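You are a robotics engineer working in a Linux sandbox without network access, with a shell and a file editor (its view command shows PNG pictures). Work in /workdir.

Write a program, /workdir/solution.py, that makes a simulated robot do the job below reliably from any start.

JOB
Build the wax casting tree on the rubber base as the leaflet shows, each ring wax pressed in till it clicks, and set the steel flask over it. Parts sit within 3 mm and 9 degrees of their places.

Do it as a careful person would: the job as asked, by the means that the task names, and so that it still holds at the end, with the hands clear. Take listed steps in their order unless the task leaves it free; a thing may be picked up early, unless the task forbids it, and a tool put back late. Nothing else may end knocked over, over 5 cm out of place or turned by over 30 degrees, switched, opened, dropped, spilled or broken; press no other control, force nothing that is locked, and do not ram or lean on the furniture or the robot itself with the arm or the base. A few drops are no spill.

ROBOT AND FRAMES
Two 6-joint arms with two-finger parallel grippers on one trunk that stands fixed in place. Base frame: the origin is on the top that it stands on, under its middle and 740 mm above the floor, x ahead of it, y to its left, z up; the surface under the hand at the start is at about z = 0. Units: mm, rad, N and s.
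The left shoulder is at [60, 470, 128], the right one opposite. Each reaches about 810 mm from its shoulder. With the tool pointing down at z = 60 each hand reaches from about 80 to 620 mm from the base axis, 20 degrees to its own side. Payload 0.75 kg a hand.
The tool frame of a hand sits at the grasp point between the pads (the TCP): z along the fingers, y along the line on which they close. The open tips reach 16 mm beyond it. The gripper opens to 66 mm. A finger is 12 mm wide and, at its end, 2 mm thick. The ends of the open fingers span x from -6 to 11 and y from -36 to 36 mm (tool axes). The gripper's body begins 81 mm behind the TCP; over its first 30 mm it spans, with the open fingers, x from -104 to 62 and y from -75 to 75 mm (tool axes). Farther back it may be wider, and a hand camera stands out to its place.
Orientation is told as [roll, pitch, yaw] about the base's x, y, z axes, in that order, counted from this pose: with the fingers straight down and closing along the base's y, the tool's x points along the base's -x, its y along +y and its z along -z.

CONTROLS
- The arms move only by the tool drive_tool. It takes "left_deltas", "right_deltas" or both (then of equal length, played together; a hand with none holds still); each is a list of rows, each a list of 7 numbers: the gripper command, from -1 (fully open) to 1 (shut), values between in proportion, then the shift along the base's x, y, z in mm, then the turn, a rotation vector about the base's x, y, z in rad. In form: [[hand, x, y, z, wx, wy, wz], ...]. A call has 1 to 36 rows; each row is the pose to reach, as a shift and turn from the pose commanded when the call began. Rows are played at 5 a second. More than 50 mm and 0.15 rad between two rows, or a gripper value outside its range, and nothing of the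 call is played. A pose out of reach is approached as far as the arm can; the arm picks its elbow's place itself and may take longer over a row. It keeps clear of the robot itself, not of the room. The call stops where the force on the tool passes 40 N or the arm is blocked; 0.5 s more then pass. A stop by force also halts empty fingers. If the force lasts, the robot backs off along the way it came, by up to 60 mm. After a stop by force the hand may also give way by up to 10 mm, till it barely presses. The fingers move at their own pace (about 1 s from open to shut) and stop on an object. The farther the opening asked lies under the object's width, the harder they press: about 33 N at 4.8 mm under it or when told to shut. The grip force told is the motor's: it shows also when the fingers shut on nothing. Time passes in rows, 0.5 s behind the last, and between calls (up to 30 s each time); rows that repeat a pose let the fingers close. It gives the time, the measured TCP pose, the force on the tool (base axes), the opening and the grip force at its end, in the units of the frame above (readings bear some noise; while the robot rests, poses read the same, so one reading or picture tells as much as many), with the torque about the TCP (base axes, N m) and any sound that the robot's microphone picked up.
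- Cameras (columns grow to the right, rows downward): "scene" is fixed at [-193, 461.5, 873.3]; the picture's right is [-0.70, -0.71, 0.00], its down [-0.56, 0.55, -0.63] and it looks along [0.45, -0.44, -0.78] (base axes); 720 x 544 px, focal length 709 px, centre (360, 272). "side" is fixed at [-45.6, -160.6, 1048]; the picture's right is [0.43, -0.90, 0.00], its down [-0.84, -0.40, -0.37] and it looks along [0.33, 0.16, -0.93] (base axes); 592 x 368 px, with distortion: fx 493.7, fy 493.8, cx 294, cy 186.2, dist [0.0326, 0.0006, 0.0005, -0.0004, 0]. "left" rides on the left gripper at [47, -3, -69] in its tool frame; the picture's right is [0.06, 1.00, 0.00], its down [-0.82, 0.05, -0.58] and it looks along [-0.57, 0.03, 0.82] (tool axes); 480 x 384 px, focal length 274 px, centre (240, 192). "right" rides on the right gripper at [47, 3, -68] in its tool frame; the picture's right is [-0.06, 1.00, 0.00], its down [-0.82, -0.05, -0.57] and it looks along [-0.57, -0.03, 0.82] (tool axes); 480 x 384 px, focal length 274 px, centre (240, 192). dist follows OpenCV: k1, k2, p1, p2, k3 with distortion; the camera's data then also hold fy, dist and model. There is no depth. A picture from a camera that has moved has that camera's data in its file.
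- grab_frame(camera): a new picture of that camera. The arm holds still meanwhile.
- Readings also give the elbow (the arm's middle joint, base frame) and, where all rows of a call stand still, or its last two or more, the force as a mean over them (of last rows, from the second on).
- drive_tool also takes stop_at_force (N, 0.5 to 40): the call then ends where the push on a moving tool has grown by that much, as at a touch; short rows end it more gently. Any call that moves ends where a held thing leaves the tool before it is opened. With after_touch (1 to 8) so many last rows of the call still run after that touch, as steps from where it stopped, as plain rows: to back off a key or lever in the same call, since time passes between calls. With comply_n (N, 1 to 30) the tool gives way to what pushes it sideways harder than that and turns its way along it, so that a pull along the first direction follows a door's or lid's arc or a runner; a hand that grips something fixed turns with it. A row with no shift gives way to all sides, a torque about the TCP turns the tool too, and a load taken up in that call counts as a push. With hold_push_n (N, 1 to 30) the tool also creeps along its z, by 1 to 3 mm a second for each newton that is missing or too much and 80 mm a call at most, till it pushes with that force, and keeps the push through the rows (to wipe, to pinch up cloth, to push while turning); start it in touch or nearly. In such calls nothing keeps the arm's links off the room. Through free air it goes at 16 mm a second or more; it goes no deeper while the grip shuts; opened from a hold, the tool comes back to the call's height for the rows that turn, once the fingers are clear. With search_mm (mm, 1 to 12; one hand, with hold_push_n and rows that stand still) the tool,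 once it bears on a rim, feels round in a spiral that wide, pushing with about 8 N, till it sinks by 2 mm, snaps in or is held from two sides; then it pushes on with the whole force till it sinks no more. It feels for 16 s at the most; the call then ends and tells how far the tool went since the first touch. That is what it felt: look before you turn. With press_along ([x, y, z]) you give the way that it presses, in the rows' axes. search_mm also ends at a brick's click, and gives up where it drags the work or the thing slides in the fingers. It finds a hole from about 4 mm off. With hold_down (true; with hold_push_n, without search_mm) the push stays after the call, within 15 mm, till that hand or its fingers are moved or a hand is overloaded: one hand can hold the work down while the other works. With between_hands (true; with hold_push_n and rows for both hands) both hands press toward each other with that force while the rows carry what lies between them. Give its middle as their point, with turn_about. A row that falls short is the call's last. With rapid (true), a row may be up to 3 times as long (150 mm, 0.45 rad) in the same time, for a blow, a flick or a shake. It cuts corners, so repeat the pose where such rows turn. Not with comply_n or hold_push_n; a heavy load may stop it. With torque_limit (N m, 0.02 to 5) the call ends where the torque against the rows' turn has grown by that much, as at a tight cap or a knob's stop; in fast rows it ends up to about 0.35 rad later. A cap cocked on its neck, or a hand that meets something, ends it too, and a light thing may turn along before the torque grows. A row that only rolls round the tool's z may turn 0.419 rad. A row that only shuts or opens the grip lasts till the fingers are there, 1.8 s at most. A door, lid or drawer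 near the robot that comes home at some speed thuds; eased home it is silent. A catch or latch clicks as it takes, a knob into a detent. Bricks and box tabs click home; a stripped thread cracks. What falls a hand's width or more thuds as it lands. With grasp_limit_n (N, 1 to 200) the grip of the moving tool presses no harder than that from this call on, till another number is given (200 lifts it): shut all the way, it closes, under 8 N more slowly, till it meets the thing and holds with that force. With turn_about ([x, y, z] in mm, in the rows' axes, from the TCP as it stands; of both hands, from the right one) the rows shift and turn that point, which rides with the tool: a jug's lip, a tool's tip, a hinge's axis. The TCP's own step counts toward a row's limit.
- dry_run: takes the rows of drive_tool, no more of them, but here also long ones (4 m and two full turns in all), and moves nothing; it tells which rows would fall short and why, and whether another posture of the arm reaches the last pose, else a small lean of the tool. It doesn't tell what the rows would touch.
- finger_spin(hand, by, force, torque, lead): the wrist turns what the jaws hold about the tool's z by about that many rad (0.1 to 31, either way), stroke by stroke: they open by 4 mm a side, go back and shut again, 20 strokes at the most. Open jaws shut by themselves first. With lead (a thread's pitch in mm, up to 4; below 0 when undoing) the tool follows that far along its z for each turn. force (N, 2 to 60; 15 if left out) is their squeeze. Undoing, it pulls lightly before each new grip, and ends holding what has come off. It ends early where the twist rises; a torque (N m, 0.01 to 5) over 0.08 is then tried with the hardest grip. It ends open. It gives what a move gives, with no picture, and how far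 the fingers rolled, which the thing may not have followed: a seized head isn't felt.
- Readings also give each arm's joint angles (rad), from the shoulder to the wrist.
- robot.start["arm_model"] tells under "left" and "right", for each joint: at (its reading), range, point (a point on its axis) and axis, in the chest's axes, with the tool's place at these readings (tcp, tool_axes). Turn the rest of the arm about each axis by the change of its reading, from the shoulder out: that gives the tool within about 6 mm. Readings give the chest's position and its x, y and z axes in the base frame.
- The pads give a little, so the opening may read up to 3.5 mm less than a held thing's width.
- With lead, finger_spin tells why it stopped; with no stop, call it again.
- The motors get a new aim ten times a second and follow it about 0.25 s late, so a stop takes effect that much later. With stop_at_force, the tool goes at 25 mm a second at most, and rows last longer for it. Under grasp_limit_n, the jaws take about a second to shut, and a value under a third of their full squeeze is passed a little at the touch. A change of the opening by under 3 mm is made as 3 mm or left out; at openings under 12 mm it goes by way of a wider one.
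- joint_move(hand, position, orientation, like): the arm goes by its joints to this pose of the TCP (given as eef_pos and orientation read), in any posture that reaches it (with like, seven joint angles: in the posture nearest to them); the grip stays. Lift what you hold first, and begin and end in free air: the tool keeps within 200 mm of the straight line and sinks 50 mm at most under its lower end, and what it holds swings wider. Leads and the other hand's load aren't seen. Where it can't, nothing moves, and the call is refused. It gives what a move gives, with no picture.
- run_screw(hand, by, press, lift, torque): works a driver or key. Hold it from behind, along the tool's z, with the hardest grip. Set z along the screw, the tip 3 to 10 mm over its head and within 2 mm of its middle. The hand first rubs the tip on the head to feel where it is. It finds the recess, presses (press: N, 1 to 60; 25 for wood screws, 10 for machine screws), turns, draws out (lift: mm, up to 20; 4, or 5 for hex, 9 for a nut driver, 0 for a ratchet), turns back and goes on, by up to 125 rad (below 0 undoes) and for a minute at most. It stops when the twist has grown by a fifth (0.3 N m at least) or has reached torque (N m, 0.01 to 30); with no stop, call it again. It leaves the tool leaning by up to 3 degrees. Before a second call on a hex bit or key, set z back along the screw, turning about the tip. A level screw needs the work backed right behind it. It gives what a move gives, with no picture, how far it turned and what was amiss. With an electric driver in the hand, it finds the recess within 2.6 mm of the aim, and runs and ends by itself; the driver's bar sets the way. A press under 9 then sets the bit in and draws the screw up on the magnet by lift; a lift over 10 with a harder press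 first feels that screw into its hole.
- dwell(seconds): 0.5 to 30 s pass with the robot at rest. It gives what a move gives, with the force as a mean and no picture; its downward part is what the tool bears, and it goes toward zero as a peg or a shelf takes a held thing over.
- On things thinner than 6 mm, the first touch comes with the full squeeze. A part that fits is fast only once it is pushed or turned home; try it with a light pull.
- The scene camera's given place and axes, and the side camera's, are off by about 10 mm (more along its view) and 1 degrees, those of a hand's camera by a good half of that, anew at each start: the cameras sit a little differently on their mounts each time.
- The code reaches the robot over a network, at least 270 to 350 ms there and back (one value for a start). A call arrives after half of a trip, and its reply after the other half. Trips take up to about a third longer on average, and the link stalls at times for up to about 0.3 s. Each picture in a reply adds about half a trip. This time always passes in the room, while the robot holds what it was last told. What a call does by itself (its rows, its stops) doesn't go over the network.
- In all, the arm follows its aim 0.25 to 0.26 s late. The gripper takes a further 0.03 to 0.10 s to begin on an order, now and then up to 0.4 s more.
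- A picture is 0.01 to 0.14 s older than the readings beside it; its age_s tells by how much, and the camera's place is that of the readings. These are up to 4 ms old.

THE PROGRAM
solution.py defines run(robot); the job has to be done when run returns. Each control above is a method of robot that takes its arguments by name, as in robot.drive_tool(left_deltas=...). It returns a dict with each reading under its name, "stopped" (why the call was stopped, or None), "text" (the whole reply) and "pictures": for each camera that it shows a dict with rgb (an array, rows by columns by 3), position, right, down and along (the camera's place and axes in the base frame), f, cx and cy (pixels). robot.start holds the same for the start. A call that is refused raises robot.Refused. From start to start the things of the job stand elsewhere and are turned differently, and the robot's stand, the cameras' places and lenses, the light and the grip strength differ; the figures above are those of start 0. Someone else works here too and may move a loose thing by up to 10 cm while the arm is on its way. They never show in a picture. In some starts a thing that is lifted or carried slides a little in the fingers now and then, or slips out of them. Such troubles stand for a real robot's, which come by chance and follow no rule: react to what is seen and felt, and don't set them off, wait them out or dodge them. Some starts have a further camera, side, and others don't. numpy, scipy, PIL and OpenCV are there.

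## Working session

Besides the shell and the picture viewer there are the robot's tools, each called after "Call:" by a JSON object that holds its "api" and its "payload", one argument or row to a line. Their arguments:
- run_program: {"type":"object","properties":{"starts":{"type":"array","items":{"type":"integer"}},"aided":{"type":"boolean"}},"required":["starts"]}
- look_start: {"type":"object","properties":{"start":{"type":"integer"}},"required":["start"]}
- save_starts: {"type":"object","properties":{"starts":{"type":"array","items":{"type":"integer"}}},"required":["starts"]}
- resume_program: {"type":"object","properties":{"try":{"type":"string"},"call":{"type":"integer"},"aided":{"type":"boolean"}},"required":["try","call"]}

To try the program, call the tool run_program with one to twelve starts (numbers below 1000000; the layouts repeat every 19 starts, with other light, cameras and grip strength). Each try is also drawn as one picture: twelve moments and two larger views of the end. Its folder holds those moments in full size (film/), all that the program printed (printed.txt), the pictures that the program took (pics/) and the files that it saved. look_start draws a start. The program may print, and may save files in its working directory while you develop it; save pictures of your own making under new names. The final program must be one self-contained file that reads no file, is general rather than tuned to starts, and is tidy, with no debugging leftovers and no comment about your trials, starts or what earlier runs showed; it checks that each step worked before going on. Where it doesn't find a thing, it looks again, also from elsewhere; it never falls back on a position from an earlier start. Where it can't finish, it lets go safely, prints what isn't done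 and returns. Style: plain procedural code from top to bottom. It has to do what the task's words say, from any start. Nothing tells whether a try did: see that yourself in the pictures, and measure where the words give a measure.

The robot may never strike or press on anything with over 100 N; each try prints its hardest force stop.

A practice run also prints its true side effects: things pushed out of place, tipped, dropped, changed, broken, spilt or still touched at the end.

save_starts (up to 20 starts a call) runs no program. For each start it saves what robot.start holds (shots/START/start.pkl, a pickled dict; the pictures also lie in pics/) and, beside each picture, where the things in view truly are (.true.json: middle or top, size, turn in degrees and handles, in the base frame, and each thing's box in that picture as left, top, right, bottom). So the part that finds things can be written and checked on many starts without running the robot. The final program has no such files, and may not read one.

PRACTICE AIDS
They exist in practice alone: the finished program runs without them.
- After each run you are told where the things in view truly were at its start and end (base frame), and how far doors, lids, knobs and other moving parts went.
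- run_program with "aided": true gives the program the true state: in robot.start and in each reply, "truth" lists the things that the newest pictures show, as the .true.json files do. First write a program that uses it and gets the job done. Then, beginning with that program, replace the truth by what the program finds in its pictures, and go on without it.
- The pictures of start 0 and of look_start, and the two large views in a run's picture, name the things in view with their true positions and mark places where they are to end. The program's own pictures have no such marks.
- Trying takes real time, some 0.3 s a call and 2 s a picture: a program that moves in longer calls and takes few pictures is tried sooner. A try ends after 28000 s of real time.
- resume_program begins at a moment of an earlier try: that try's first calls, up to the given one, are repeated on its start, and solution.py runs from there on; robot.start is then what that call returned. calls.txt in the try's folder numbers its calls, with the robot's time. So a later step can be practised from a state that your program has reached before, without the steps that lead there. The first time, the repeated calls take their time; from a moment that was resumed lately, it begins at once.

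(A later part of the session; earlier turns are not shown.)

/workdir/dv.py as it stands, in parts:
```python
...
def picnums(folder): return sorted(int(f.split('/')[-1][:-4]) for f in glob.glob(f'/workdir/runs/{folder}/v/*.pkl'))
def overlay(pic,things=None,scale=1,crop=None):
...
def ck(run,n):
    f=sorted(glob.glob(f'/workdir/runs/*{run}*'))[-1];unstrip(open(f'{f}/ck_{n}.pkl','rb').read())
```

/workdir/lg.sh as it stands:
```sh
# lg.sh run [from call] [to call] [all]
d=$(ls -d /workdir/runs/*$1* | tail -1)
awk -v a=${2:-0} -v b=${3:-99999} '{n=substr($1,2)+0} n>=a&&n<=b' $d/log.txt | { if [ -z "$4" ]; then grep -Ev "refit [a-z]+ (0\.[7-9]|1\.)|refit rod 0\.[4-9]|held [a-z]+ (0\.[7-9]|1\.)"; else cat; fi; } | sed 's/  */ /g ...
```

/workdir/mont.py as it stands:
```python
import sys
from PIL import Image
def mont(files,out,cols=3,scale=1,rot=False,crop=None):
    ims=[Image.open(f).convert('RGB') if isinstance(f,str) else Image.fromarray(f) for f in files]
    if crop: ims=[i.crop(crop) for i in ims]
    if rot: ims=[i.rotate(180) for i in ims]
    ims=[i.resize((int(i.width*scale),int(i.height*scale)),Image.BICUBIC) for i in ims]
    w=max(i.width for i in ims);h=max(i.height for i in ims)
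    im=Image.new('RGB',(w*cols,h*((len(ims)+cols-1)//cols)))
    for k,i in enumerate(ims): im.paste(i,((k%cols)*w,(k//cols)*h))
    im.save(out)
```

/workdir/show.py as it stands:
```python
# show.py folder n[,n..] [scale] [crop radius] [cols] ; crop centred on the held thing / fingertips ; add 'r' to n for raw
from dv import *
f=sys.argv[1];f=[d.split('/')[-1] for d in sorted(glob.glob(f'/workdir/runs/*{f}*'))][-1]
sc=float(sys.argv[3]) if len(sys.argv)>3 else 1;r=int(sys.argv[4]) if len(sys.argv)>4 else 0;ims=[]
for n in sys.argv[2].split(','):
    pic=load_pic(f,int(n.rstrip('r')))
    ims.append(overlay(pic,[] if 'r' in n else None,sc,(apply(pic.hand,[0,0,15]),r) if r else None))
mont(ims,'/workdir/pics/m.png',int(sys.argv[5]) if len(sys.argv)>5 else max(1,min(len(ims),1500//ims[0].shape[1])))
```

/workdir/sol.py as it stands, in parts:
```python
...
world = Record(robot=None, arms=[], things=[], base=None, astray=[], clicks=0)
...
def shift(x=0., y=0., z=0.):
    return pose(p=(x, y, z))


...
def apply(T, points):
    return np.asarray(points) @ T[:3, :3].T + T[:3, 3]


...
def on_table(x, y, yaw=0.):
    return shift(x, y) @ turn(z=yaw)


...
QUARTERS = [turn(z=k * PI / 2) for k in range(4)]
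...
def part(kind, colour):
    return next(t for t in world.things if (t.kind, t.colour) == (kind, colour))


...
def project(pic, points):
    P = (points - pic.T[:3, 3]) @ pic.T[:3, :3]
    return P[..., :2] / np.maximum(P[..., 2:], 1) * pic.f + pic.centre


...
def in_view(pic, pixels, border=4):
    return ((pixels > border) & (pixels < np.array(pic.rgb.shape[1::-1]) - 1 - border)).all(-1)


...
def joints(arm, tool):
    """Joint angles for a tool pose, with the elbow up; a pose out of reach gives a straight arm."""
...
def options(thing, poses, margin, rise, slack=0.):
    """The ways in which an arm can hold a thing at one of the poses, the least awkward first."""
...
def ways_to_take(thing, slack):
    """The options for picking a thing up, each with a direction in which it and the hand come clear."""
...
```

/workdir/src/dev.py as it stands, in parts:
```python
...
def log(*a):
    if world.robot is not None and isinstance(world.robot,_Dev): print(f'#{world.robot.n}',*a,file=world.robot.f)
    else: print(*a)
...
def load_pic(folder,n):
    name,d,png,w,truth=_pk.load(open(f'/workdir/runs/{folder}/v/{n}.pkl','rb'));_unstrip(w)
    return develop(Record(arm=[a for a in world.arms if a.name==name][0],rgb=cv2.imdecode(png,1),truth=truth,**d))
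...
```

```bash
cd /workdir && grep -h "hole" runs/03[79]_start*/log.txt | awk '{printf "%s ",$3}'; echo; for k in 21 24 27 35 36 37; do echo == $k; grep -E "SETBACK|FOUND|make_out" runs/039_start$k/log.txt | sed 's/  */ /g; s/\[ /[/g' | grep -v nowhere| cut -c1-110; done; grep -B4 -A1 "left the tool" runs/039_start{24,36}/replies.txt | cut -d/ -f3- | cut -c12-220
```

```text
0.74 0.50 0.84 0.66 0.93 0.92 0.85 0.97 0.87 0.69 0.72 0.50 0.93 0.61 0.78 0.50 0.00 0.00 0.00 0.00 0.30 0.24 0.00 0.11 0.19 0.22 0.95 0.96 
== 21
#276 SETBACK the blue ring does not show where it was 
#289 SETBACK the blue ring does not show where it was 
#313 make_out blue [124.19 235.49 44.98] 0.77 [0.78 0.78 0.78 0.78 0.78 0.77 0.77 0.77] [125.39 235.39 45.98] 
#313 FOUND blue None [125.39 235.39 45.98]
#503 SETBACK the green ring does not show in the fingers 
#516 SETBACK the green ring does not show where it was 
#520 FOUND green lying [208.18 323.56 4.5 ]
#759 SETBACK the purple ring cannot be mounted the way that it is held 
== 24
#180 SETBACK the orange runner does not show where it was 
#430 SETBACK the right arm did not get there: stopped in row 9 (right hand): the held thing left the tool; the
#437 FOUND green lying [392.02 -382.4 4.5 ]
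== 27
#112 SETBACK the fingers did not close on the blue ring 
#292 SETBACK the fingers did not close on the blue ring 
== 35
#175 SETBACK the red rod does not go in 
#213 SETBACK the orange runner does not show where it was 
#226 make_out runner [36.76 278.86 4.11] 0.91 [0.91 0.91 0.91 0.9 0.82 0.73 0.71 0.69] [37.24 278.57 -0.04] [-
#226 FOUND runner upright [37.24 278.57 0. ]
== 36
#183 SETBACK the red rod does not go in 
#288 SETBACK the blue ring does not show where it was 
#310 make_out blue [98.58 -119.49 26. ] 0.85 [0.86 0.86 0.85 0.85 0.85 0.85 0.82 0.76] [100.67 -121.58 25.52] 
#310 FOUND blue None [100.67 -121.58 25.52]
#493 SETBACK the blue ring does not show where it was 
#601 SETBACK the yellow runner cannot be mounted the way that it is held 
#788 SETBACK the green ring does not show where it was 
#792 FOUND green lying [191.73 90.73 4.5 ]
#1017 SETBACK the right arm did not get there: stopped in row 5 (right hand): the held thing left the tool; th
== 37
#546 SETBACK the green ring does not show where it was 
#674 SETBACK the purple ring cannot be mounted the way that it is held 
-#425 t754.0 drive {'right_deltas': 3} [424.8, -396.8, 20.3] F[-10.2, -1.7, 7.2] o33.0 g0.0 
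-#426 t756.2 drive {'right_deltas': 2, 'grasp_limit_n': 7} [426.9, -396.8, 20.1] F[-4.8, -0.2, 5.0] o21.1 g6.3 
-#427 t757.4 drive {'right_deltas': 2, 'grasp_limit_n': 12} [427.0, -396.7, 20.1] F[0.2, -1.9, 5.2] o20.8 g11.0 
-#428 t759.8 drive {'right_deltas': 8} [426.2, -397.1, 53.0] F[0.3, 0.4, -7.2] o20.8 g11.3 
:#430 t763.8 drive {'right_deltas': 28} [433.8, -351.9, 166.1] F[-3.0, 1.2, -0.1] o0.0 g15.5 {'stopped': 'stopped in row 9 (right hand): the held thing left the tool; the commanded pose is now the measured one
-#431 t765.2 drive {'right_deltas': 2} [433.9, -351.9, 166.2] F[-1.9, 0.9, -1.0] o12.2 g0.0 

-#1011 t1939.6 drive {'right_deltas': 7} [350.6, -274.8, 120.9] F[1.4, 1.2, 4.5] o14.7 g0.1 
-#1013 t1941.6 drive {'right_deltas': 3} [350.0, -275.1, 117.6] F[5.7, 2.7, 2.1] o14.7 g0.1 
-#1014 t1943.0 drive {'right_deltas': 2, 'grasp_limit_n': 200} [349.7, -275.7, 116.1] F[6.9, 3.5, 5.1] o2.0 g20.8 
-#1015 t1945.4 drive {'right_deltas': 8} [348.1, -276.5, 142.3] F[1.2, 1.1, -12.1] o2.0 g20.9 
:#1017 t1948.3 drive {'right_deltas': 16} [308.9, -240.3, 222.1] F[-3.1, -2.6, -2.1] o0.0 g16.6 {'stopped': 'stopped in row 5 (right hand): the held thing left the tool; the commanded pose is now the measured 
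-#1018 t1949.8 drive {'right_deltas': 2} [309.2, -240.6, 222.1] F[0.3, 0.2, 0.7] o12.0 g0.0 
```

```bash
cd /workdir && grep -hE "flask" runs/039_start{21,24,27,35,36,37}/log.txt | grep -E "gripped|held|PECK" | sed 's/  */ /g; s/\[ /[/g' | awk '/gripped/{c=0} {c++} c<=3||/PECK/' | cut -c1-100; ls runs/039_start36/film | head -20; python3 show.py 039_start36 1016,1020r,1023r,1025r,1027r,1029r 1 0 3 2>&1 | tail -1; ./py -c "
from dv import *
print([n for n in picnums('039_start36') if 1000<n<1050])"
```

```text
#863 gripped flask 1.9 33.0 [0.33 0.05 0.15 -0.01 0.13 0.15]
#865 held flask 0.85 660 [-1.71 -1.98 1.68 0.89 -0.71 0.41]
#867 held flask 0.82 679 [-1.63 -2.2 1.7 0.96 -0.65 0.27]
#883 gripped flask 2.6 32.5 [0.47 -0.71 -1.45 0.24 0.02 0.04]
#885 held flask 0.98 767 [-1.06 1.76 0.38 -0.85 -0.1 -0.54]
#887 held flask 0.95 770 [-1.01 2.04 0.35 -1.02 -0.08 -0.88]
#898 PECK flask 6.5 [0.38 -0.64 -6.32 -0. -0.17 0.01] [0.9 0.4 -0.4]
#689 gripped flask 2.6 30.4 [-0.19 0.1 -0.68 0.06 -0.08 -0.33]
#691 held flask 0.94 713 [0. 0. 0. 0. 0. 0.]
#693 held flask 0.94 716 [-0.03 -0.29 -0.04 0.18 0.03 -0.12]
#710 PECK flask 6.5 [-0.09 -0.52 -9.66 -0.33 0.22 0.1 ] [0.6 0.3 2.7]
#701 gripped flask 2.1 33.0 [0.07 -0.4 -0.07 0.03 -0.11 0.32]
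#703 held flask 0.77 681 [-1.29 -1.98 1.27 1.02 -0.72 -0.06]
#705 held flask 0.81 676 [-1.1 -2.3 0.4 1.34 -0.81 -0.28]
#720 PECK flask 6.5 [0.2 0.54 -6.22 0.02 0.2 -0.09] [-0.1 0.2 -0.2]
#835 gripped flask 2.5 32.5 [-0.74 -0.14 -0.17 0.18 0.08 -0.04]
#837 held flask 0.95 667 [-0.23 -1.91 0.75 0.92 0.04 0.35]
#839 held flask 0.97 673 [-0.14 -2.43 1.95 1.16 0.31 0.43]
#856 PECK flask 6.5 [0.02 -0.81 -6.22 -0.3 0.05 -0.22] [0.9 0.6 0.1]
#1014 gripped flask 2.0 20.8 [-0.37 0.15 -0.97 -0.17 0.01 -0.02]
#1016 held flask 0.98 974 [0.21 1.35 0.47 -0.61 0.02 0.45]
#762 gripped flask 2.4 32.9 [-0.03 0.05 -1.06 -0.06 -0.14 -0.48]
#764 held flask 0.91 929 [-0.84 1.62 0.89 -0.74 0.31 -1.22]
#766 held flask 0.94 934 [-0.84 1.82 0.89 -0.87 0.3 -1.03]
#780 PECK flask 6.5 [-0.56 -0.04 -6.35 0.11 0.01 0.29] [-0.2 0.8 0.7]
00_0s.png
01_52s.png
02_163s.png
03_255s.png
04_420s.png
05_817s.png
06_1006s.png
07_1392s.png
08_1723s.png
09_2125s.png
10_2900s.png
11_3116s.png
FileNotFoundError: [Errno 2] No such file or directory: '/workdir/runs/039_start36/v/1020.pkl'
[1001, 1003, 1005, 1008, 1010, 1012, 1016, 1022, 1024, 1026, 1028, 1030, 1032, 1034, 1036, 1038, 1040, 1042, 1044, 1046, 1048]
```

```bash
cd /workdir && cat > t17.py <<'E'
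from dv import *
f='039_start36';ims=[]
T=on_table(253,-550,0)
c=[]
for n in picnums(f):
    if 1020<n<1200:
        pic=load_pic(f,n);u=project(pic,np.array([253,-550,44.]))
        if in_view(pic,u,30) and u[1]<260: c.append(n)
print(c)
for n in [1016]+c[:4]:
    pic=load_pic(f,n);ims.append(overlay(pic,[]))
ims.append(cv2.resize(cv2.imread(f'runs/{f}/film/09_2125s.png')[...,::-1],(480,384)))
mont(ims,'pics/m.png',3)
E
./py t17.py
```

```text
[1046, 1048, 1091, 1139, 1141, 1183]
```

View /workdir/pics/m.png

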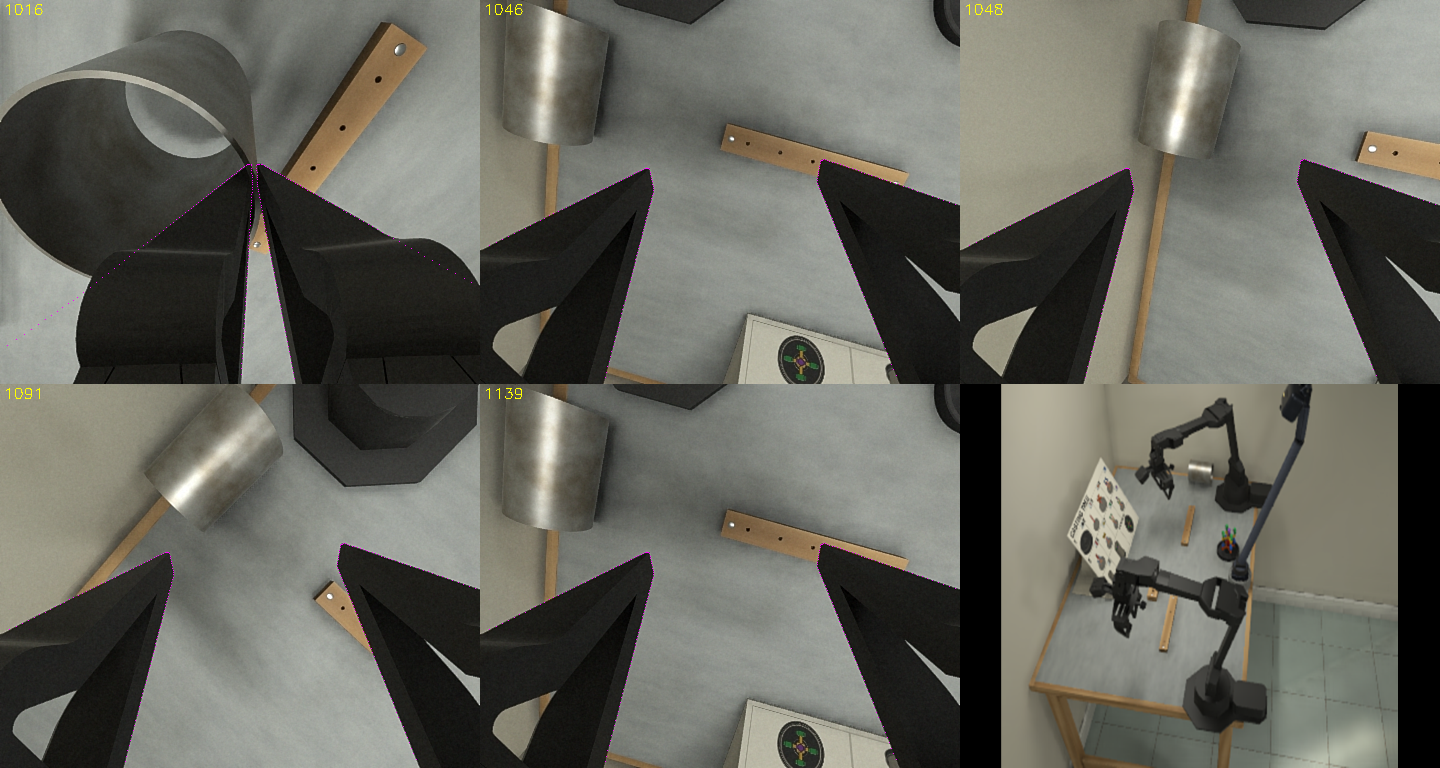

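```bash
cd /workdir && ./lg.sh 039_start21 205 345 | grep -v PRESS | cut -c1-125; echo; ./lg.sh 039_start21 480 522 | cut -c1-125
```

```text
#210 gripped blue 5.5 8.0 [-0.59 -0. -0.98 0.07 -0.23 -0.09]
#212 STRAIGHTEN [2.32 -0.26 0. -0. -0. 13.05]
#214 STRAIGHTEN [-0.87 0.4 0. -0. 0. -2.86]
#216 STRAIGHTEN [-0.84 0.21 0. -0. 0. -0.24]
#221 ASKEW? blue [0.63 -0.38 -0. 0.81 2.15 -1.4 ] -1.2653082379202305
#221 ASKEW? blue [0.92 0.2 0.11 0.45 2.02 8.99] 9.123408552881925
#224 refit runner 0.66 174 [0.2 0.42 -0.44 -0.31 -0.93 0.19] [0.02 -0.04 -0.19 0.19]
#226 refit runner 0.66 207 [-0.04 -0.06 0.05 0.36 1.27 -0.36] [0.07 0.32 1.08 -0.36]
#230 gripped blue 6.3 8.2 [0.38 -0.26 -0.44 -0.11 -0.06 0.23]
#232 STRAIGHTEN [0.64 -0.36 -0. -0. -0. -6.87]
#234 refit runner 0.62 67 [-0.42 -1.35 0.04 -0.41 -0.2 0.23] [-0.03 -0.42 0.05 0.23]
#234 STRAIGHTEN [-0.62 -0.43 -0. -0. -0. 0.16]
#239 ASKEW? blue [0.02 -0.02 0.17 0.36 2.11 -2.72] -1.1409340595669166
#239 ASKEW? blue [1.77 0.25 0.02 -0. 1.74 0.69] 2.2707327744767474
#252 ASKEW? blue [-0.19 -0.12 -0.06 0.51 1.9 -1.17] -0.33988601563103676
#255 ASKEW? blue [-0.35 -0.24 0.07 0.44 -0.63 4.38] 4.520920433248793
#255 ASKEW? blue [0.43 -1.1 0.19 0.14 0.3 5.32] 5.455929782186408
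#264 gripped blue 19.2 8.7 [-0.3 0.16 -0.98 0.15 -0.07 0.04]
#266 STRAIGHTEN [-2.58 -0.05 -0. -0. -0. -5.13]
#268 STRAIGHTEN [-1.89 0.4 -0. -0. -0. -0.29]
#270 refit runner 0.59 187 [0.26 -0.17 -0.02 -0.36 -0.06 0.29] [0.71 -0.77 -1.65 0.3 ]
#270 STRAIGHTEN [-0.69 0.83 -0. -0. -0. -0.88]
#276 refit runner 0.43 280 [0.83 0.4 -0.71 1.26 2.56 0.81] [-0.01 0.5 0.91 0.81]
#276 refit blue 0.29 127 [6.85 0.25 -0.3 0.02 -0.99 9.3 ] [-0.3 0.02 -0.99 9.3 ]
#276 SETBACK the blue ring does not show where it was 
#276 CHECKPOINT setback real 566s sim 504s
#280 refit runner 0.57 288 [0.34 0.63 -0.69 1.27 1.99 0.58] [0.02 0.51 0.34 0.59]
#282 refit runner 0.64 266 [-0.11 -0.43 -0. -0.87 -0.35 -0.06] [0.02 -0.37 -0.01 -0.06]
#282 refit blue 0.37 160 [5.59 -1.2 0.05 -0.14 -1. -2.43] [0.05 -0.14 -1. -2.43]
#284 refit blue 0.15 110 [0.57 -0.67 0.1 -0.27 -0.27 0.15] [0.1 -0.27 -0.27 0.15]
#286 refit blue 0.60 200 [5.4 0.44 2.32 -0.38 0.17 12.73] [2.32 -0.38 0.17 12.73]
#289 refit runner 0.50 248 [1.17 0.62 -0.1 0.48 1.25 0.28] [0.02 0.34 0.49 0.28]
#289 refit blue 0.28 126 [1.46 -0.06 -2.66 0.56 -1.79 -1.57] [-0.33 0.29 -1.7 -1.58]
#289 SETBACK the blue ring does not show where it was 
#289 CHECKPOINT setback real 593s sim 536s
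#293 refit runner 0.62 280 [0.69 0.84 0.05 0.46 0.55 0.17] [0.17 0.32 -0.21 0.17]
#295 refit blue 0.34 180 [0.97 0.38 -2.24 0.3 -1.22 0.08] [0.04 0.03 -1.13 0.07]
#297 refit blue 0.19 126 [-4.55 -1.15 -2.2 0.03 -0.44 0.23] [0.04 -0.24 -0.35 0.23]
#299 refit blue 0.26 181 [-4.62 -0.25 -2.42 1.46 0.13 56.84] [-0.26 1.17 0.07 56.84]
#302 refit blue 0.53 209 [-0.06 -0.02 -0.13 -0.03 0. 1.55] [2.18 -0.3 0.09 1.54]
#313 make_out blue [124.19 235.49 44.98] 0.77 [0.78 0.78 0.78 0.78 0.78 0.77 0.77 0.77] [125.39 235.39 45.98] [0.02 -0.75 0.6
#313 FOUND blue None [125.39 235.39 45.98]
#313 PLAN blue left 14 None [112.04 234.1 47.67] 21.3 [0. 0.71 -0.71] [0. 0. 1.]
#322 gripped blue 21.5 5.0 [-0.36 0.03 -1.05 0. -0.01 0.41]
#325 CHECKPOINT picked real 673s sim 624s
#333 PECK blue 6.5 [0.57 -0.29 -6.29 -0.17 1.49 -0.22] [-1.7 -0.4 5.2]
#336 CHECKPOINT mounted real 700s sim 646s
#339 ASKEW? blue [0.66 0.44 0.11 0.66 1.09 6.57] 4.299404472557518
#339 ASKEW? blue [-0.66 -1.13 0.15 0.61 -0.54 2.23] -0.035972340001008615

#488 gripped green 21.1 7.8 [-0.34 -1.28 1.86 0.39 0.27 0.28]
#491 CHECKPOINT picked real 1012s sim 928s
#501 PECK green 6.5 [0.44 -2.8 -3.9 -0.43 0.14 0.06] [1.4 -0.3 6.2]
#503 slid? 0.36 0.42 2.5
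#503 held green 0.36 202 [1.75 0.22 0.19 3.34 1.79 5.41]
#503 SETBACK the green ring does not show in the fingers 
#503 CHECKPOINT setback real 1045s sim 949s
#506 slid? 0.34 0.36 3.3
#506 held green 0.34 208 [1.6 0.17 0.32 4.48 2.87 7.65]
#511 PLAN green left 19 None [144.26 254.16 94.75] 21.3 [-0. -0.81 -0.58] [0. 0. 1.]
#514 refit green 0.56 327 [6.96 3.78 -0.93 0.02 0.11 4.7 ] [-0.93 0.02 0.11 4.7 ]
#516 refit green 0.51 285 [0.26 -0.21 0.07 -0.07 0.05 3.68] [0.07 -0.06 0.16 3.68]
#516 SETBACK the green ring does not show where it was 
#516 CHECKPOINT setback real 1072s sim 976s
#520 FOUND green lying [208.18 323.56 4.5 ]
#520 PLAN green left 21 None [144.26 254.16 94.75] 21.3 [-0. -0.81 -0.58] [0. 0. 1.]
```

```bash
cd /workdir && ./lg.sh 039_start21 110 205 | grep -E "PECK|gripped|ASKEW|SEAT|SLID|PLAN"| cut -c1-110; ./py -c "
from dv import *
print([n for n in picnums('039_start21') if 250<n<290 or 490<n<510])"; sed -n '/^#26[0-9] /p;/^#27[0-5] /p' runs/039_start21/replies.txt | cut -c1-140 | sed "s/drive {'left_deltas'://"; python3 show.py 039_start21 255,266,270,276,501,503 2.2 100 3
```

```text
#110 SLID
#119 PECK blue 6.5 [1.69 -0.22 -6.04 0.45 0.44 -0.24] [-0.3 0.5 4. ]
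#122 PLAN blue left 12 None [144.18 256.92 47.58] 7.4 [0.25 -0. -0.97] [0. 0. 1.]
#131 gripped blue 6.7 5.5 [-0.56 -0.92 -1.22 -0.03 -0.23 -0.19]
#134 SEAT 0 10 0.08
#136 SEAT 0 9 -0.04
#143 PECK blue 6.5 [1.08 0.27 -6.34 0.46 -0.51 -0.12] [-0.5 1.1 4.9]
#146 PLAN blue left 6 None [134.03 203.27 47.82] 7.4 [-0. 0. -1.] [0. 0. 1.]
#157 gripped blue 6.3 20.1 [-0.63 0.54 -0.01 0.03 -0.08 -0.15]
#170 PECK blue 6.5 [-0.47 0.79 -6.3 -2.42 0.23 0.06] [0.4 -0.3 4.5]
#173 PLAN blue left 8 None [166.19 225.69 47.96] 21.3 [0. 0. -1.] [0. 0. 1.]
#182 gripped blue 18.9 7.5 [-1.16 0.83 -1.72 -0.23 -0.19 -0.08]
#193 PECK blue 6.5 [-1.21 -0.11 -5.02 0.52 -0.63 0.41] [1. -0.1 3.8]
#199 ASKEW? blue [-0.71 -0.19 0.02 0.86 2.1 -9.72] -6.652776930491784
#199 ASKEW? blue [2.29 -0.25 0.15 0.44 1.91 5.5 ] 8.570963209333193
[252, 255, 258, 260, 262, 266, 268, 270, 276, 280, 282, 284, 286, 289, 491, 493, 495, 501, 503, 506]
#261 t479.7  7} [116.7, 234.0, 60.0] F[0.3, 0.3, 3.9] o31.1 g0.1 
#263 t481.6  3} [116.7, 233.1, 56.6] F[-0.2, 0.0, 4.2] o31.1 g0.1 
#264 t483.6  2, 'grasp_limit_n': 7} [116.0, 233.4, 55.7] F[1.2, -2.1, 2.5] o19.2 g8.7 
#265 t484.9  2, 'grasp_limit_n': 12} [116.1, 233.6, 55.6] F[0.6, -2.7, 0.7] o18.9 g9.3 
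#267 t487.0  4} [113.4, 233.6, 55.6] F[1.0, -3.8, -4.2] o18.9 g9.4 
#269 t489.0  3} [111.8, 233.1, 56.8] F[3.2, -6.8, -2.4] o18.9 g9.3 
#271 t491.2  3} [111.2, 232.9, 57.5] F[1.7, -6.8, -3.0] o18.9 g9.6 
#272 t493.0  2} [110.9, 233.0, 57.5] F[0.3, -0.4, -0.9] o28.9 g0.1 
#273 t497.2  17} [111.0, 234.1, 117.0] F[0.1, -0.9, -5.3] o28.9 g0.0 
#274 t501.6  17} [136.5, 224.8, 120.1] F[0.3, -1.4, 3.3] o28.9 g0.1 
#275 t504.0  2} [136.2, 225.0, 119.7] F[-0.5, 0.1, 0.5] o54.0 g0.1 
```

View /workdir/pics/m.png

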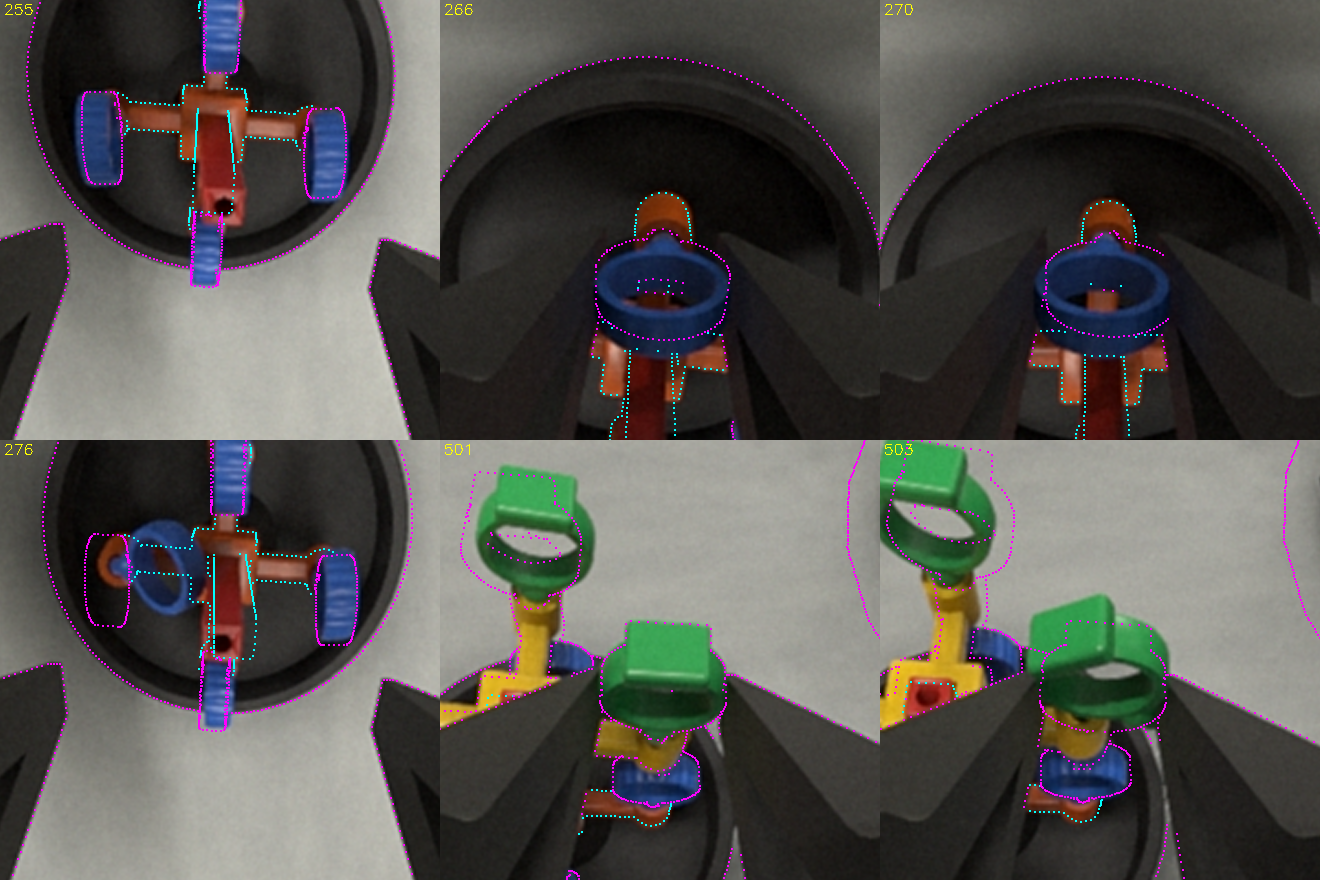

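```bash
cd /workdir && (./lg.sh 039_start27 108 112; ./lg.sh 039_start27 280 292; echo 36; ./lg.sh 039_start36 262 288; ./lg.sh 039_start36 470 500 | grep -v PRESS; ./lg.sh 039_start36 575 601; ./lg.sh 039_start36 775 788; echo 37; ./lg.sh 039_start37 535 550| grep -v PRESS;  ./lg.sh 039_start37 650 674; echo 21; ./lg.sh 039_start21 735 759) | grep -v CHECKP | cut -c1-112
```

```text
#112 gripped blue 18.5 9.0 [-1.32 0.02 -1.49 0.08 -0.23 -0.2 ]
#112 SETBACK the fingers did not close on the blue ring 
#282 refit runner 0.60 307 [0.5 1.48 -0.64 -0.41 0.02 0.5 ] [0.11 1.34 0.05 0.49]
#282 ASKEW? blue [-0.54 0.52 0.75 0.07 0.53 2.32] 0.02040441489721491
#282 ASKEW? blue [1.14 -1.35 -0.49 1.65 0.31 -1.82] -4.119337601130854
#292 gripped blue 18.5 8.7 [-1.63 -0.07 -2.63 -0.02 -0.47 0.06]
#292 SETBACK the fingers did not close on the blue ring 
36
#274 PECK blue 6.5 [-4.33 0.48 -8.25 -2.39 0.14 -0.12] [-3.7 15. 0.3]
#285 PECK blue 6.5 [-3.86 0.39 -8.18 0.18 1.11 -0.14] [-3.2 13.3 1.1]
#288 refit blue 0.10 165 [1.68 5.28 -0. 0.13 0.61 40.25] [-0. 0.13 0.61 40.25]
#288 SETBACK the blue ring does not show where it was 
#471 PECK blue 6.5 [0.28 -0.22 -5.63 -0.32 0.04 -0.16] [-0.9 0.2 4.8]
#477 ASKEW? blue [0. -0.35 -0.02 -0.51 1.47 -5.22] -3.5623198096881628
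#477 ASKEW? blue [1.2 1.01 0.16 -0.07 0.93 -5.15] -3.4840438435167798
#487 gripped blue 6.5 18.1 [0.59 -0.87 1.86 0.1 0.18 0.14]
#489 STRAIGHTEN [0.86 -0.72 -0. 0. 0. 8.14]
#491 STRAIGHTEN [1.71 -2.22 -0. -0. 0. 0.61]
#493 refit blue 0.50 181 [0.04 0.78 0.23 0.82 -1.21 -0.26] [0.23 0.82 -1.21 -0.26]
#493 SETBACK the blue ring does not show where it was 
#578 PECK spacer 6.5 [-0.46 0.07 -6.77 -0.12 0.12 -0.1 ] [0.9 1.2 4.6]
#579 SLIDE spacer [-0.31 -0.33 21.19 -0.09 0.09 -0.09] [1. 2.3 4.5]
#580 SLIDE spacer [-0.26 0.61 0.87 0.01 0.13 -0.13] [0. 1.9 5. ]
#583 PLAN runner left 12 None [64.81 -142.19 67.1 ] 23.4 [-0.17 0.17 -0.97] [0. 0. 1.]
#593 gripped runner 22.8 21.1 [0.09 -0.31 0.1 -0.02 -0.03 0.23]
#598 SEAT 0.7 9 0.00
#601 SETBACK the yellow runner cannot be mounted the way that it is held 
#775 gripped green 19.8 5.4 [0.28 -0.52 0.35 0.14 0.18 -0.19]
#784 PLAN green right 16 None [39.39 -153.58 93.11] 21.3 [-0. -0.81 -0.58] [0. 0. 1.]
#788 refit green 0.00 274 [0. -0. 0. 0. 0. 0.] [0. 0. 0. 0.]
#788 SETBACK the green ring does not show where it was 
37
#544 gripped green 20.8 4.8 [0.22 0.28 -1.52 0.11 0.03 0.27]
#546 refit green 0.22 214 [-1.96 -1.84 0.17 1.78 0.51 -55.34] [-0.18 0.66 0.34 -55.35]
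#546 SETBACK the green ring does not show where it was 
#657 gripped purple 21.2 7.3 [-0.14 1.72 1.16 -0.42 0.03 -0.37]
#671 PECK purple 6.5 [-0.39 1.16 -3.17 0.79 -0.18 -0.19] [-2.5 0.9 8.2]
#673 slid? 0.94 0.93 22.9
#673 SLID
#673 PECK purple 8.5 [0.01 1.95 -3.43 -13.76 7.92 -0.41] [-1.2 0.1 8. ]
#674 SETBACK the purple ring cannot be mounted the way that it is held 
21
#743 gripped purple 21.1 7.8 [0.69 -0.69 1.6 0.27 0.04 -0.4 ]
#756 slid? 0.79 0.95 35.8
#756 SLID
#756 PECK purple 6.5 [0.56 -0.33 -2.52 -19.33 3.57 0.84] [0.1 -0.5 7.1]
#758 slid? 0.29 0.82 2.2
#758 SLID
#758 PECK purple 8.5 [0.8 0.67 -4.65 -20.47 -13.67 3.39] [-1.2 7.1 3.3]
#759 SETBACK the purple ring cannot be mounted the way that it is held 
```

```bash
cd /workdir && ./lg.sh 039_start36 250 285 all | grep -v CHECKP | cut -c1-112; sed -n '/^#26[5-9] /p;/^#27[0-5] /p' runs/039_start36/replies.txt | cut -c1-140 | sed "s/drive {'[a-z]*_deltas'://"; cat > t18.py <<'E'
from dv import *
ims=[]
for f,n in [a.split(':') for a in sys.argv[3:]]:
    f=sorted(glob.glob(f'runs/*{f}'))[-1][5:];n=min(picnums(f),key=lambda m:abs(m-int(n)));pic=load_pic(f,n)
    ims.append(overlay(pic,None,float(sys.argv[1]),(apply(pic.hand,[0,0,10]),int(sys.argv[2])) if int(sys.argv[2]) else None))
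mont(ims,'pics/m.png',max(1,min(len(ims),1500//ims[0].shape[1])))
E
cp t18.py sh2.py; ./py sh2.py 1.5 120 start36:264 start36:268 start36:274 start36:285 start37:536 start37:540 start37:542 start37:546
```

```text
#251 refit blue 0.97 162 [0.51 -0.67 -0.23 -0.03 0. -0.42] [-0.23 -0.03 0. -0.42]
#251 refit rack 1.00 805 [0.82 -1.74 1.01 -0.04 0.39 -0.13] [1.01 -0.04 0.39 -0.13]
#251 refit blue 0.99 130 [0.42 -0.79 -0.36 -0.01 -0. 0.01] [-0.36 -0.01 -0. 0.01]
#251 refit blue 0.95 144 [0.37 -0.37 -0.71 0.01 0.01 -0.15] [-0.71 0.01 0.01 -0.15]
#255 refit blue 1.00 186 [0.21 0.42 -0.18 0.22 0.02 0.14] [-0.18 0.18 0.02 0.14]
#255 refit rack 1.00 751 [0.37 0.01 0.84 -0.06 -0.28 0.11] [0.84 -0.06 -0.28 0.11]
#255 refit blue 0.94 150 [0.45 0.31 -0.39 -0.01 -0. -0.15] [-0.76 -0.01 -0.01 -0.15]
#255 refit blue 0.94 166 [0.18 0.55 -0.41 0.04 -0.02 0.06] [-1.11 0.05 -0.01 0.06]
#257 refit blue 0.93 225 [0.18 0.43 -0.28 -0.15 -0.03 0.17] [-0.28 0.04 -0. 0.17]
#257 refit rack 1.00 750 [0.13 0. 0.42 0.05 -0.16 0.04] [0.42 0.05 -0.16 0.04]
#257 refit blue 0.88 196 [-0.04 0.39 0.41 -0. 0.01 -0.17] [-0.35 -0.01 0. -0.17]
#257 refit blue 0.80 147 [0.11 0.52 0.39 -0.1 0.02 0.25] [-0.72 -0.05 0.02 0.25]
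#259 gripped blue 21.1 5.7 [-0.37 0.36 -0.51 0.13 -0.03 -0.16]
#262 held blue 0.99 251 [-0.44 0.05 0.44 1.39 0.13 0.81]
#264 held blue 0.83 229 [-0.28 0.1 0.32 -0.67 -1.35 -0.56]
#264 refit base 1.00 377 [-0.14 -0.05 0.99 -0.08 0.22 0. ] [2.34 -0.07 0.24 -0. ]
#264 refit runner 0.90 487 [0.31 0.04 -0.19 0.28 -0.34 0.05] [0.9 0.03 0.66 0.06]
#266 held blue 0.95 211 [-0.31 0.09 0.42 -2.31 -1.4 -1.81]
#266 refit base 1.00 370 [0.45 0.02 0.32 0.02 0.02 -0. ] [0.32 -0.05 0.26 -0. ]
#266 refit runner 0.94 497 [0.06 0.09 -0.33 0.21 -1.1 0.16] [0.56 0.24 -0.44 0.16]
#274 held blue 0.91 254 [-0.04 -0.08 -0.2 -0.05 -0.13 -0.6 ]
#274 refit base 1.00 378 [-0.13 0.29 0.27 0.03 0. -0. ] [0.27 -0.02 0.26 -0. ]
#274 refit runner 0.83 628 [0.51 0.37 1.25 -4.21 6.5 -3.63] [1.81 -3.99 6.05 -3.63]
#274 PECK blue 6.5 [-4.33 0.48 -8.25 -2.39 0.14 -0.12] [-3.7 15. 0.3]
#277 held blue 0.92 221 [-0.32 0.11 0.33 -1.07 -1.54 -1.27]
#277 refit base 1.00 362 [-0.38 -0.31 -0.33 -0.04 -0.02 -0. ] [-0.33 -0.05 0.23 -0. ]
#277 refit runner 0.95 553 [0.08 -0.12 -1.4 4.26 -6.42 2.61] [0.41 0.35 -0.34 2.57]
#285 held blue 0.86 254 [-0.01 -0.08 -0.25 -1.56 -0.16 -1.45]
#285 refit base 1.00 373 [0.33 0.15 0.45 0.05 -0.01 -0. ] [0.45 -0.01 0.23 -0. ]
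#285 refit runner 0.83 635 [0.04 0.25 1.37 -3.79 6.84 -2.82] [1.79 -3.46 6.5 -2.83]
#285 PECK blue 6.5 [-3.86 0.39 -8.18 0.18 1.11 -0.14] [-3.2 13.3 1.1]
#265 t445.4  5} [95.7, -129.7, 74.8] F[5.0, -24.7, -0.6] o19.2 g11.1 
#267 t447.3  3} [96.5, -130.9, 73.1] F[5.5, -22.3, -0.5] o19.2 g10.5 
#268 t448.7  3} [95.5, -130.9, 72.8] F[4.0, -14.1, -2.9] o19.2 g11.0 
#269 t450.1  3} [95.5, -130.6, 73.4] F[2.7, -12.0, -4.0] o19.2 g11.1 
#270 t451.7  4} [95.1, -130.2, 66.4] F[-1.9, 7.5, 1.7] o19.2 g10.8 
#271 t453.5  5} [95.7, -130.7, 67.8] F[1.5, -7.6, -5.2] o19.2 g10.9 
#272 t455.1  4} [95.7, -131.1, 68.6] F[1.6, -6.0, -4.7] o19.2 g11.1 
#273 t456.5  3} [96.1, -130.0, 61.3] F[-3.7, 15.0, 0.3] o19.2 g11.4 
#275 t458.6  4} [96.8, -128.5, 65.8] F[0.0, -1.6, -6.1] o19.2 g10.7 
```

View /workdir/pics/m.png

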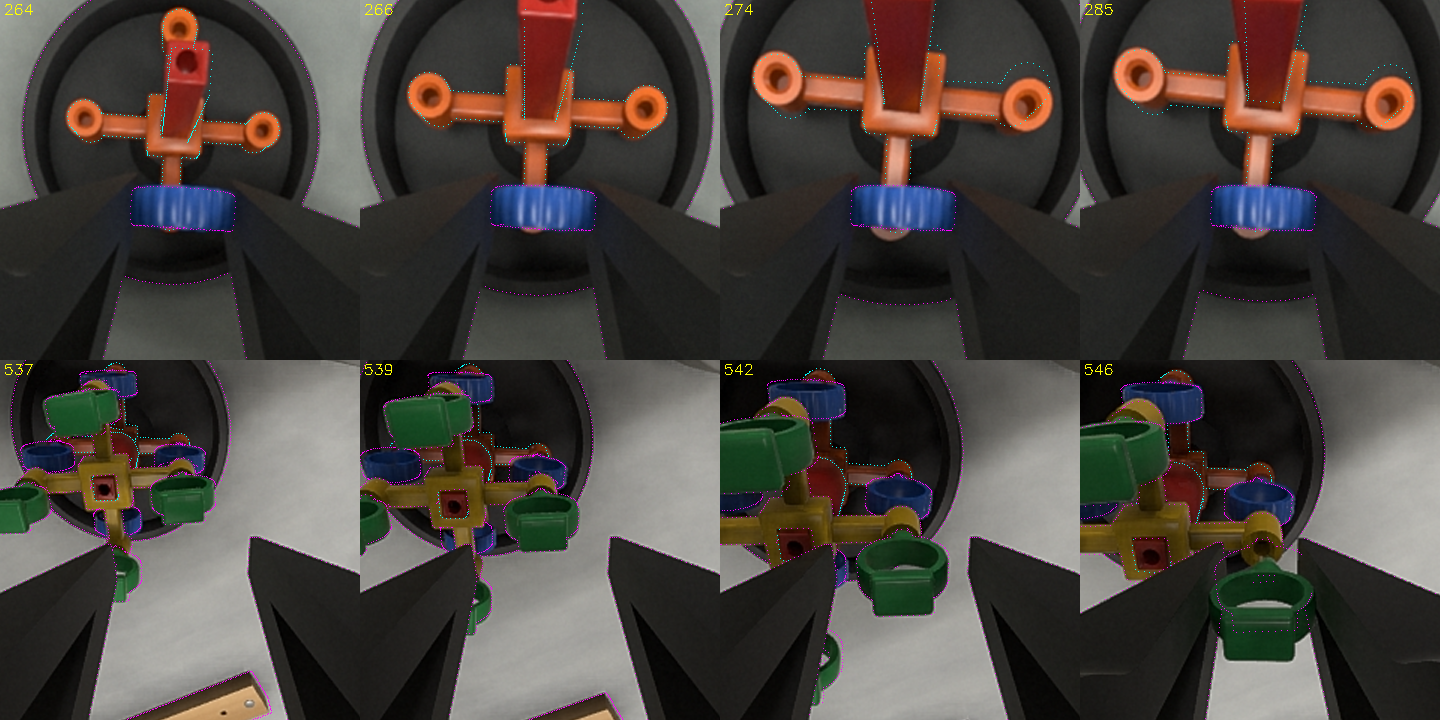

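```bash
cd /workdir; cat > pk.py <<'E'
from dv import *
import re
for f in sorted(glob.glob(f'runs/{sys.argv[1]}_start*')):
    out=[];cur=None
    for l in open(f+'/log.txt'):
        m=re.match(r'#(\d+) PECK (\w+) (8.5)?',l)
        if m and not m[3]:
            if cur is None:
                pic=load_pic(f[5:],int(m[1]));cur=[m[2][:2],joints(pic.arm,pic.read)[2],np.arccos(-pic.T[2,2]),0]
            cur[3]+=1
        elif cur and ('CHECKPOINT mounted' in l or 'SETBACK' in l):
            out.append(f'{cur[0]}{cur[3]}'+(f'(q{cur[1]:.1f})' if cur[1]<.9 else '')+('!' if 'SETB' in l else ''));cur=None
    print(f[5:],' '.join(out))
E
./py pk.py 039
```

```text
039_start21 ro1 ru1 bl1 bl1 bl1 bl1 bl1 sp1 ru1 gr1 gr1! gr1 gr1 gr1 pu1! pu1 fl1
039_start24 ro1 ru1 bl1 bl1 bl1 bl1(q0.8) sp1 ru1 gr1 gr1(q0.8) gr1 gr1 pu1 fl1
039_start27 ro1 ru1 bl1 bl1 bl1 bl1 sp1 ru1 gr1 gr1 gr1 gr1 pu1 fl1
039_start31 ro1(q0.8) ru1 bl1
039_start33 ro15!
039_start35 ro15! ro1 ru1 bl1 bl1 bl1 bl1 sp1 ru1 gr1 gr1 gr1 gr1 pu2(q0.9) fl1
039_start36 ro15! ro1 ru1(q0.7) bl2! bl1(q0.8) bl1 bl1 bl1 sp1 ru1 gr1 gr1 gr1 gr1 pu1
039_start37 ro1 ru1 bl1 bl1 bl1 bl1 sp1 ru1 gr1 gr1 gr1 gr1 pu1! pu1 fl1
```

```bash
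cd /workdir && grep -h -A14 "gripped flask" runs/039_start{24,37}/log.txt | grep "refit base" | cut -c1-30 | tr '\n' ' '; ./lg.sh 039_start33 173 195 | cut -c1-120 | head; cat > t19.py <<'E'
from dv import *
ck('039_start33',193)
for t in world.things: print(t.kind,t.rest,t.T[:2,3],end='; ')
rod=part('rod','red');print(rod.T)
for slack in (0,1):
    takes=ways_to_take(rod,slack);mounts=options(rod,[world.base.T@shift(z=6)@S for S in QUARTERS],0,42,slack)
    print([(w.arm.name[0],round(w.cost),round(w.grasp.T[2,2],2)) for w in takes],[(w.arm.name[0],round(w.cost),round(w.grasp.T[2,2],2)) for w in mounts][::4])
E
./py t19.py | sed 's/np.float64//g'
```

```text
#693 refit base 0.99 212 [-0.4 #697 refit base 0.99 196 [ 0.2 #701 refit base 0.99 202 [-0.0 #703 refit base 0.95 207 [ 0.4 #705 refit base 0.98 129 [ 0.6 #766 refit base 0.98 130 [-0.5 #770 refit base 1.00 154 [-0.0 #773 refit base 1.00 167 [ 0.1 #775 refit base 0.99 185 [ 0.0 #777 refit base 1.00 150 [ 0.0 #780 refit base 1.00 163 [ 0.1 #173 SETBACK the red rod does not go in 
#173 CHECKPOINT setback real 339s sim 280s
#193 make_out rod [459.97 -259.67 1.2 ] 0.86 [0.87 0.87 0.87 0.86 0.85 0.83 0.77 0.7 ] [494.42 -279.5 3.89] [-0.28 0.96 
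#193 FOUND rod None [428.51 -241.68 4.48]
#193 SETBACK neither arm can bring the red rod to its place 
#193 CHECKPOINT setback real 383s sim 332s
#194 SETBACK neither arm can bring the red rod to its place 
#194 CHECKPOINT setback real 387s sim 338s
#195 SETBACK neither arm can bring the red rod to its place 
#195 CHECKPOINT setback real 389s sim 341s
leaflet None [515.  30.]; post None [-5.  0.]; pedestal None [ 60. 470.]; pedestal None [  60. -470.]; flask upright [ 415. -380.]; block None [369.23 121.1 ]; rack None [ 279. -250.]; rack None [276. 230.]; green lying [ 180.91 -259.11]; spacer upright [208.04 -88.55]; base upright [ 347.52 -172.39]; green lying [ 98.76 -16.86]; purple lying [447.41  72.52]; green lying [286.02 -24.71]; runner upright [423.64 253.99]; blue racked [277.85 311.18]; blue racked [278.12 190.99]; blue racked [277.78 230.82]; green lying [ 187.06 -366.08]; blue racked [277.64 270.88]; runner upright [312.54 452.24]; rod None [ 428.51 -241.68]; [[  -0.48    0.13    0.87  428.51]
 [  -0.83    0.24   -0.5  -241.68]
 [  -0.28   -0.96   -0.01    4.48]
 [   0.      0.      0.      1.  ]]
[] [('r', 2, (-1.0)), ('r', 3, (-0.97)), ('r', 4, (-0.97)), ('r', 4, (-0.88)), ('r', 5, (-0.88)), ('r', 7, (-0.71))]
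[] [('r', 2, (-1.0)), ('r', 3, (-0.97)), ('r', 3, (-0.97)), ('r', 4, (-0.88)), ('r', 5, (-0.88)), ('r', 7, (-0.71))]
```

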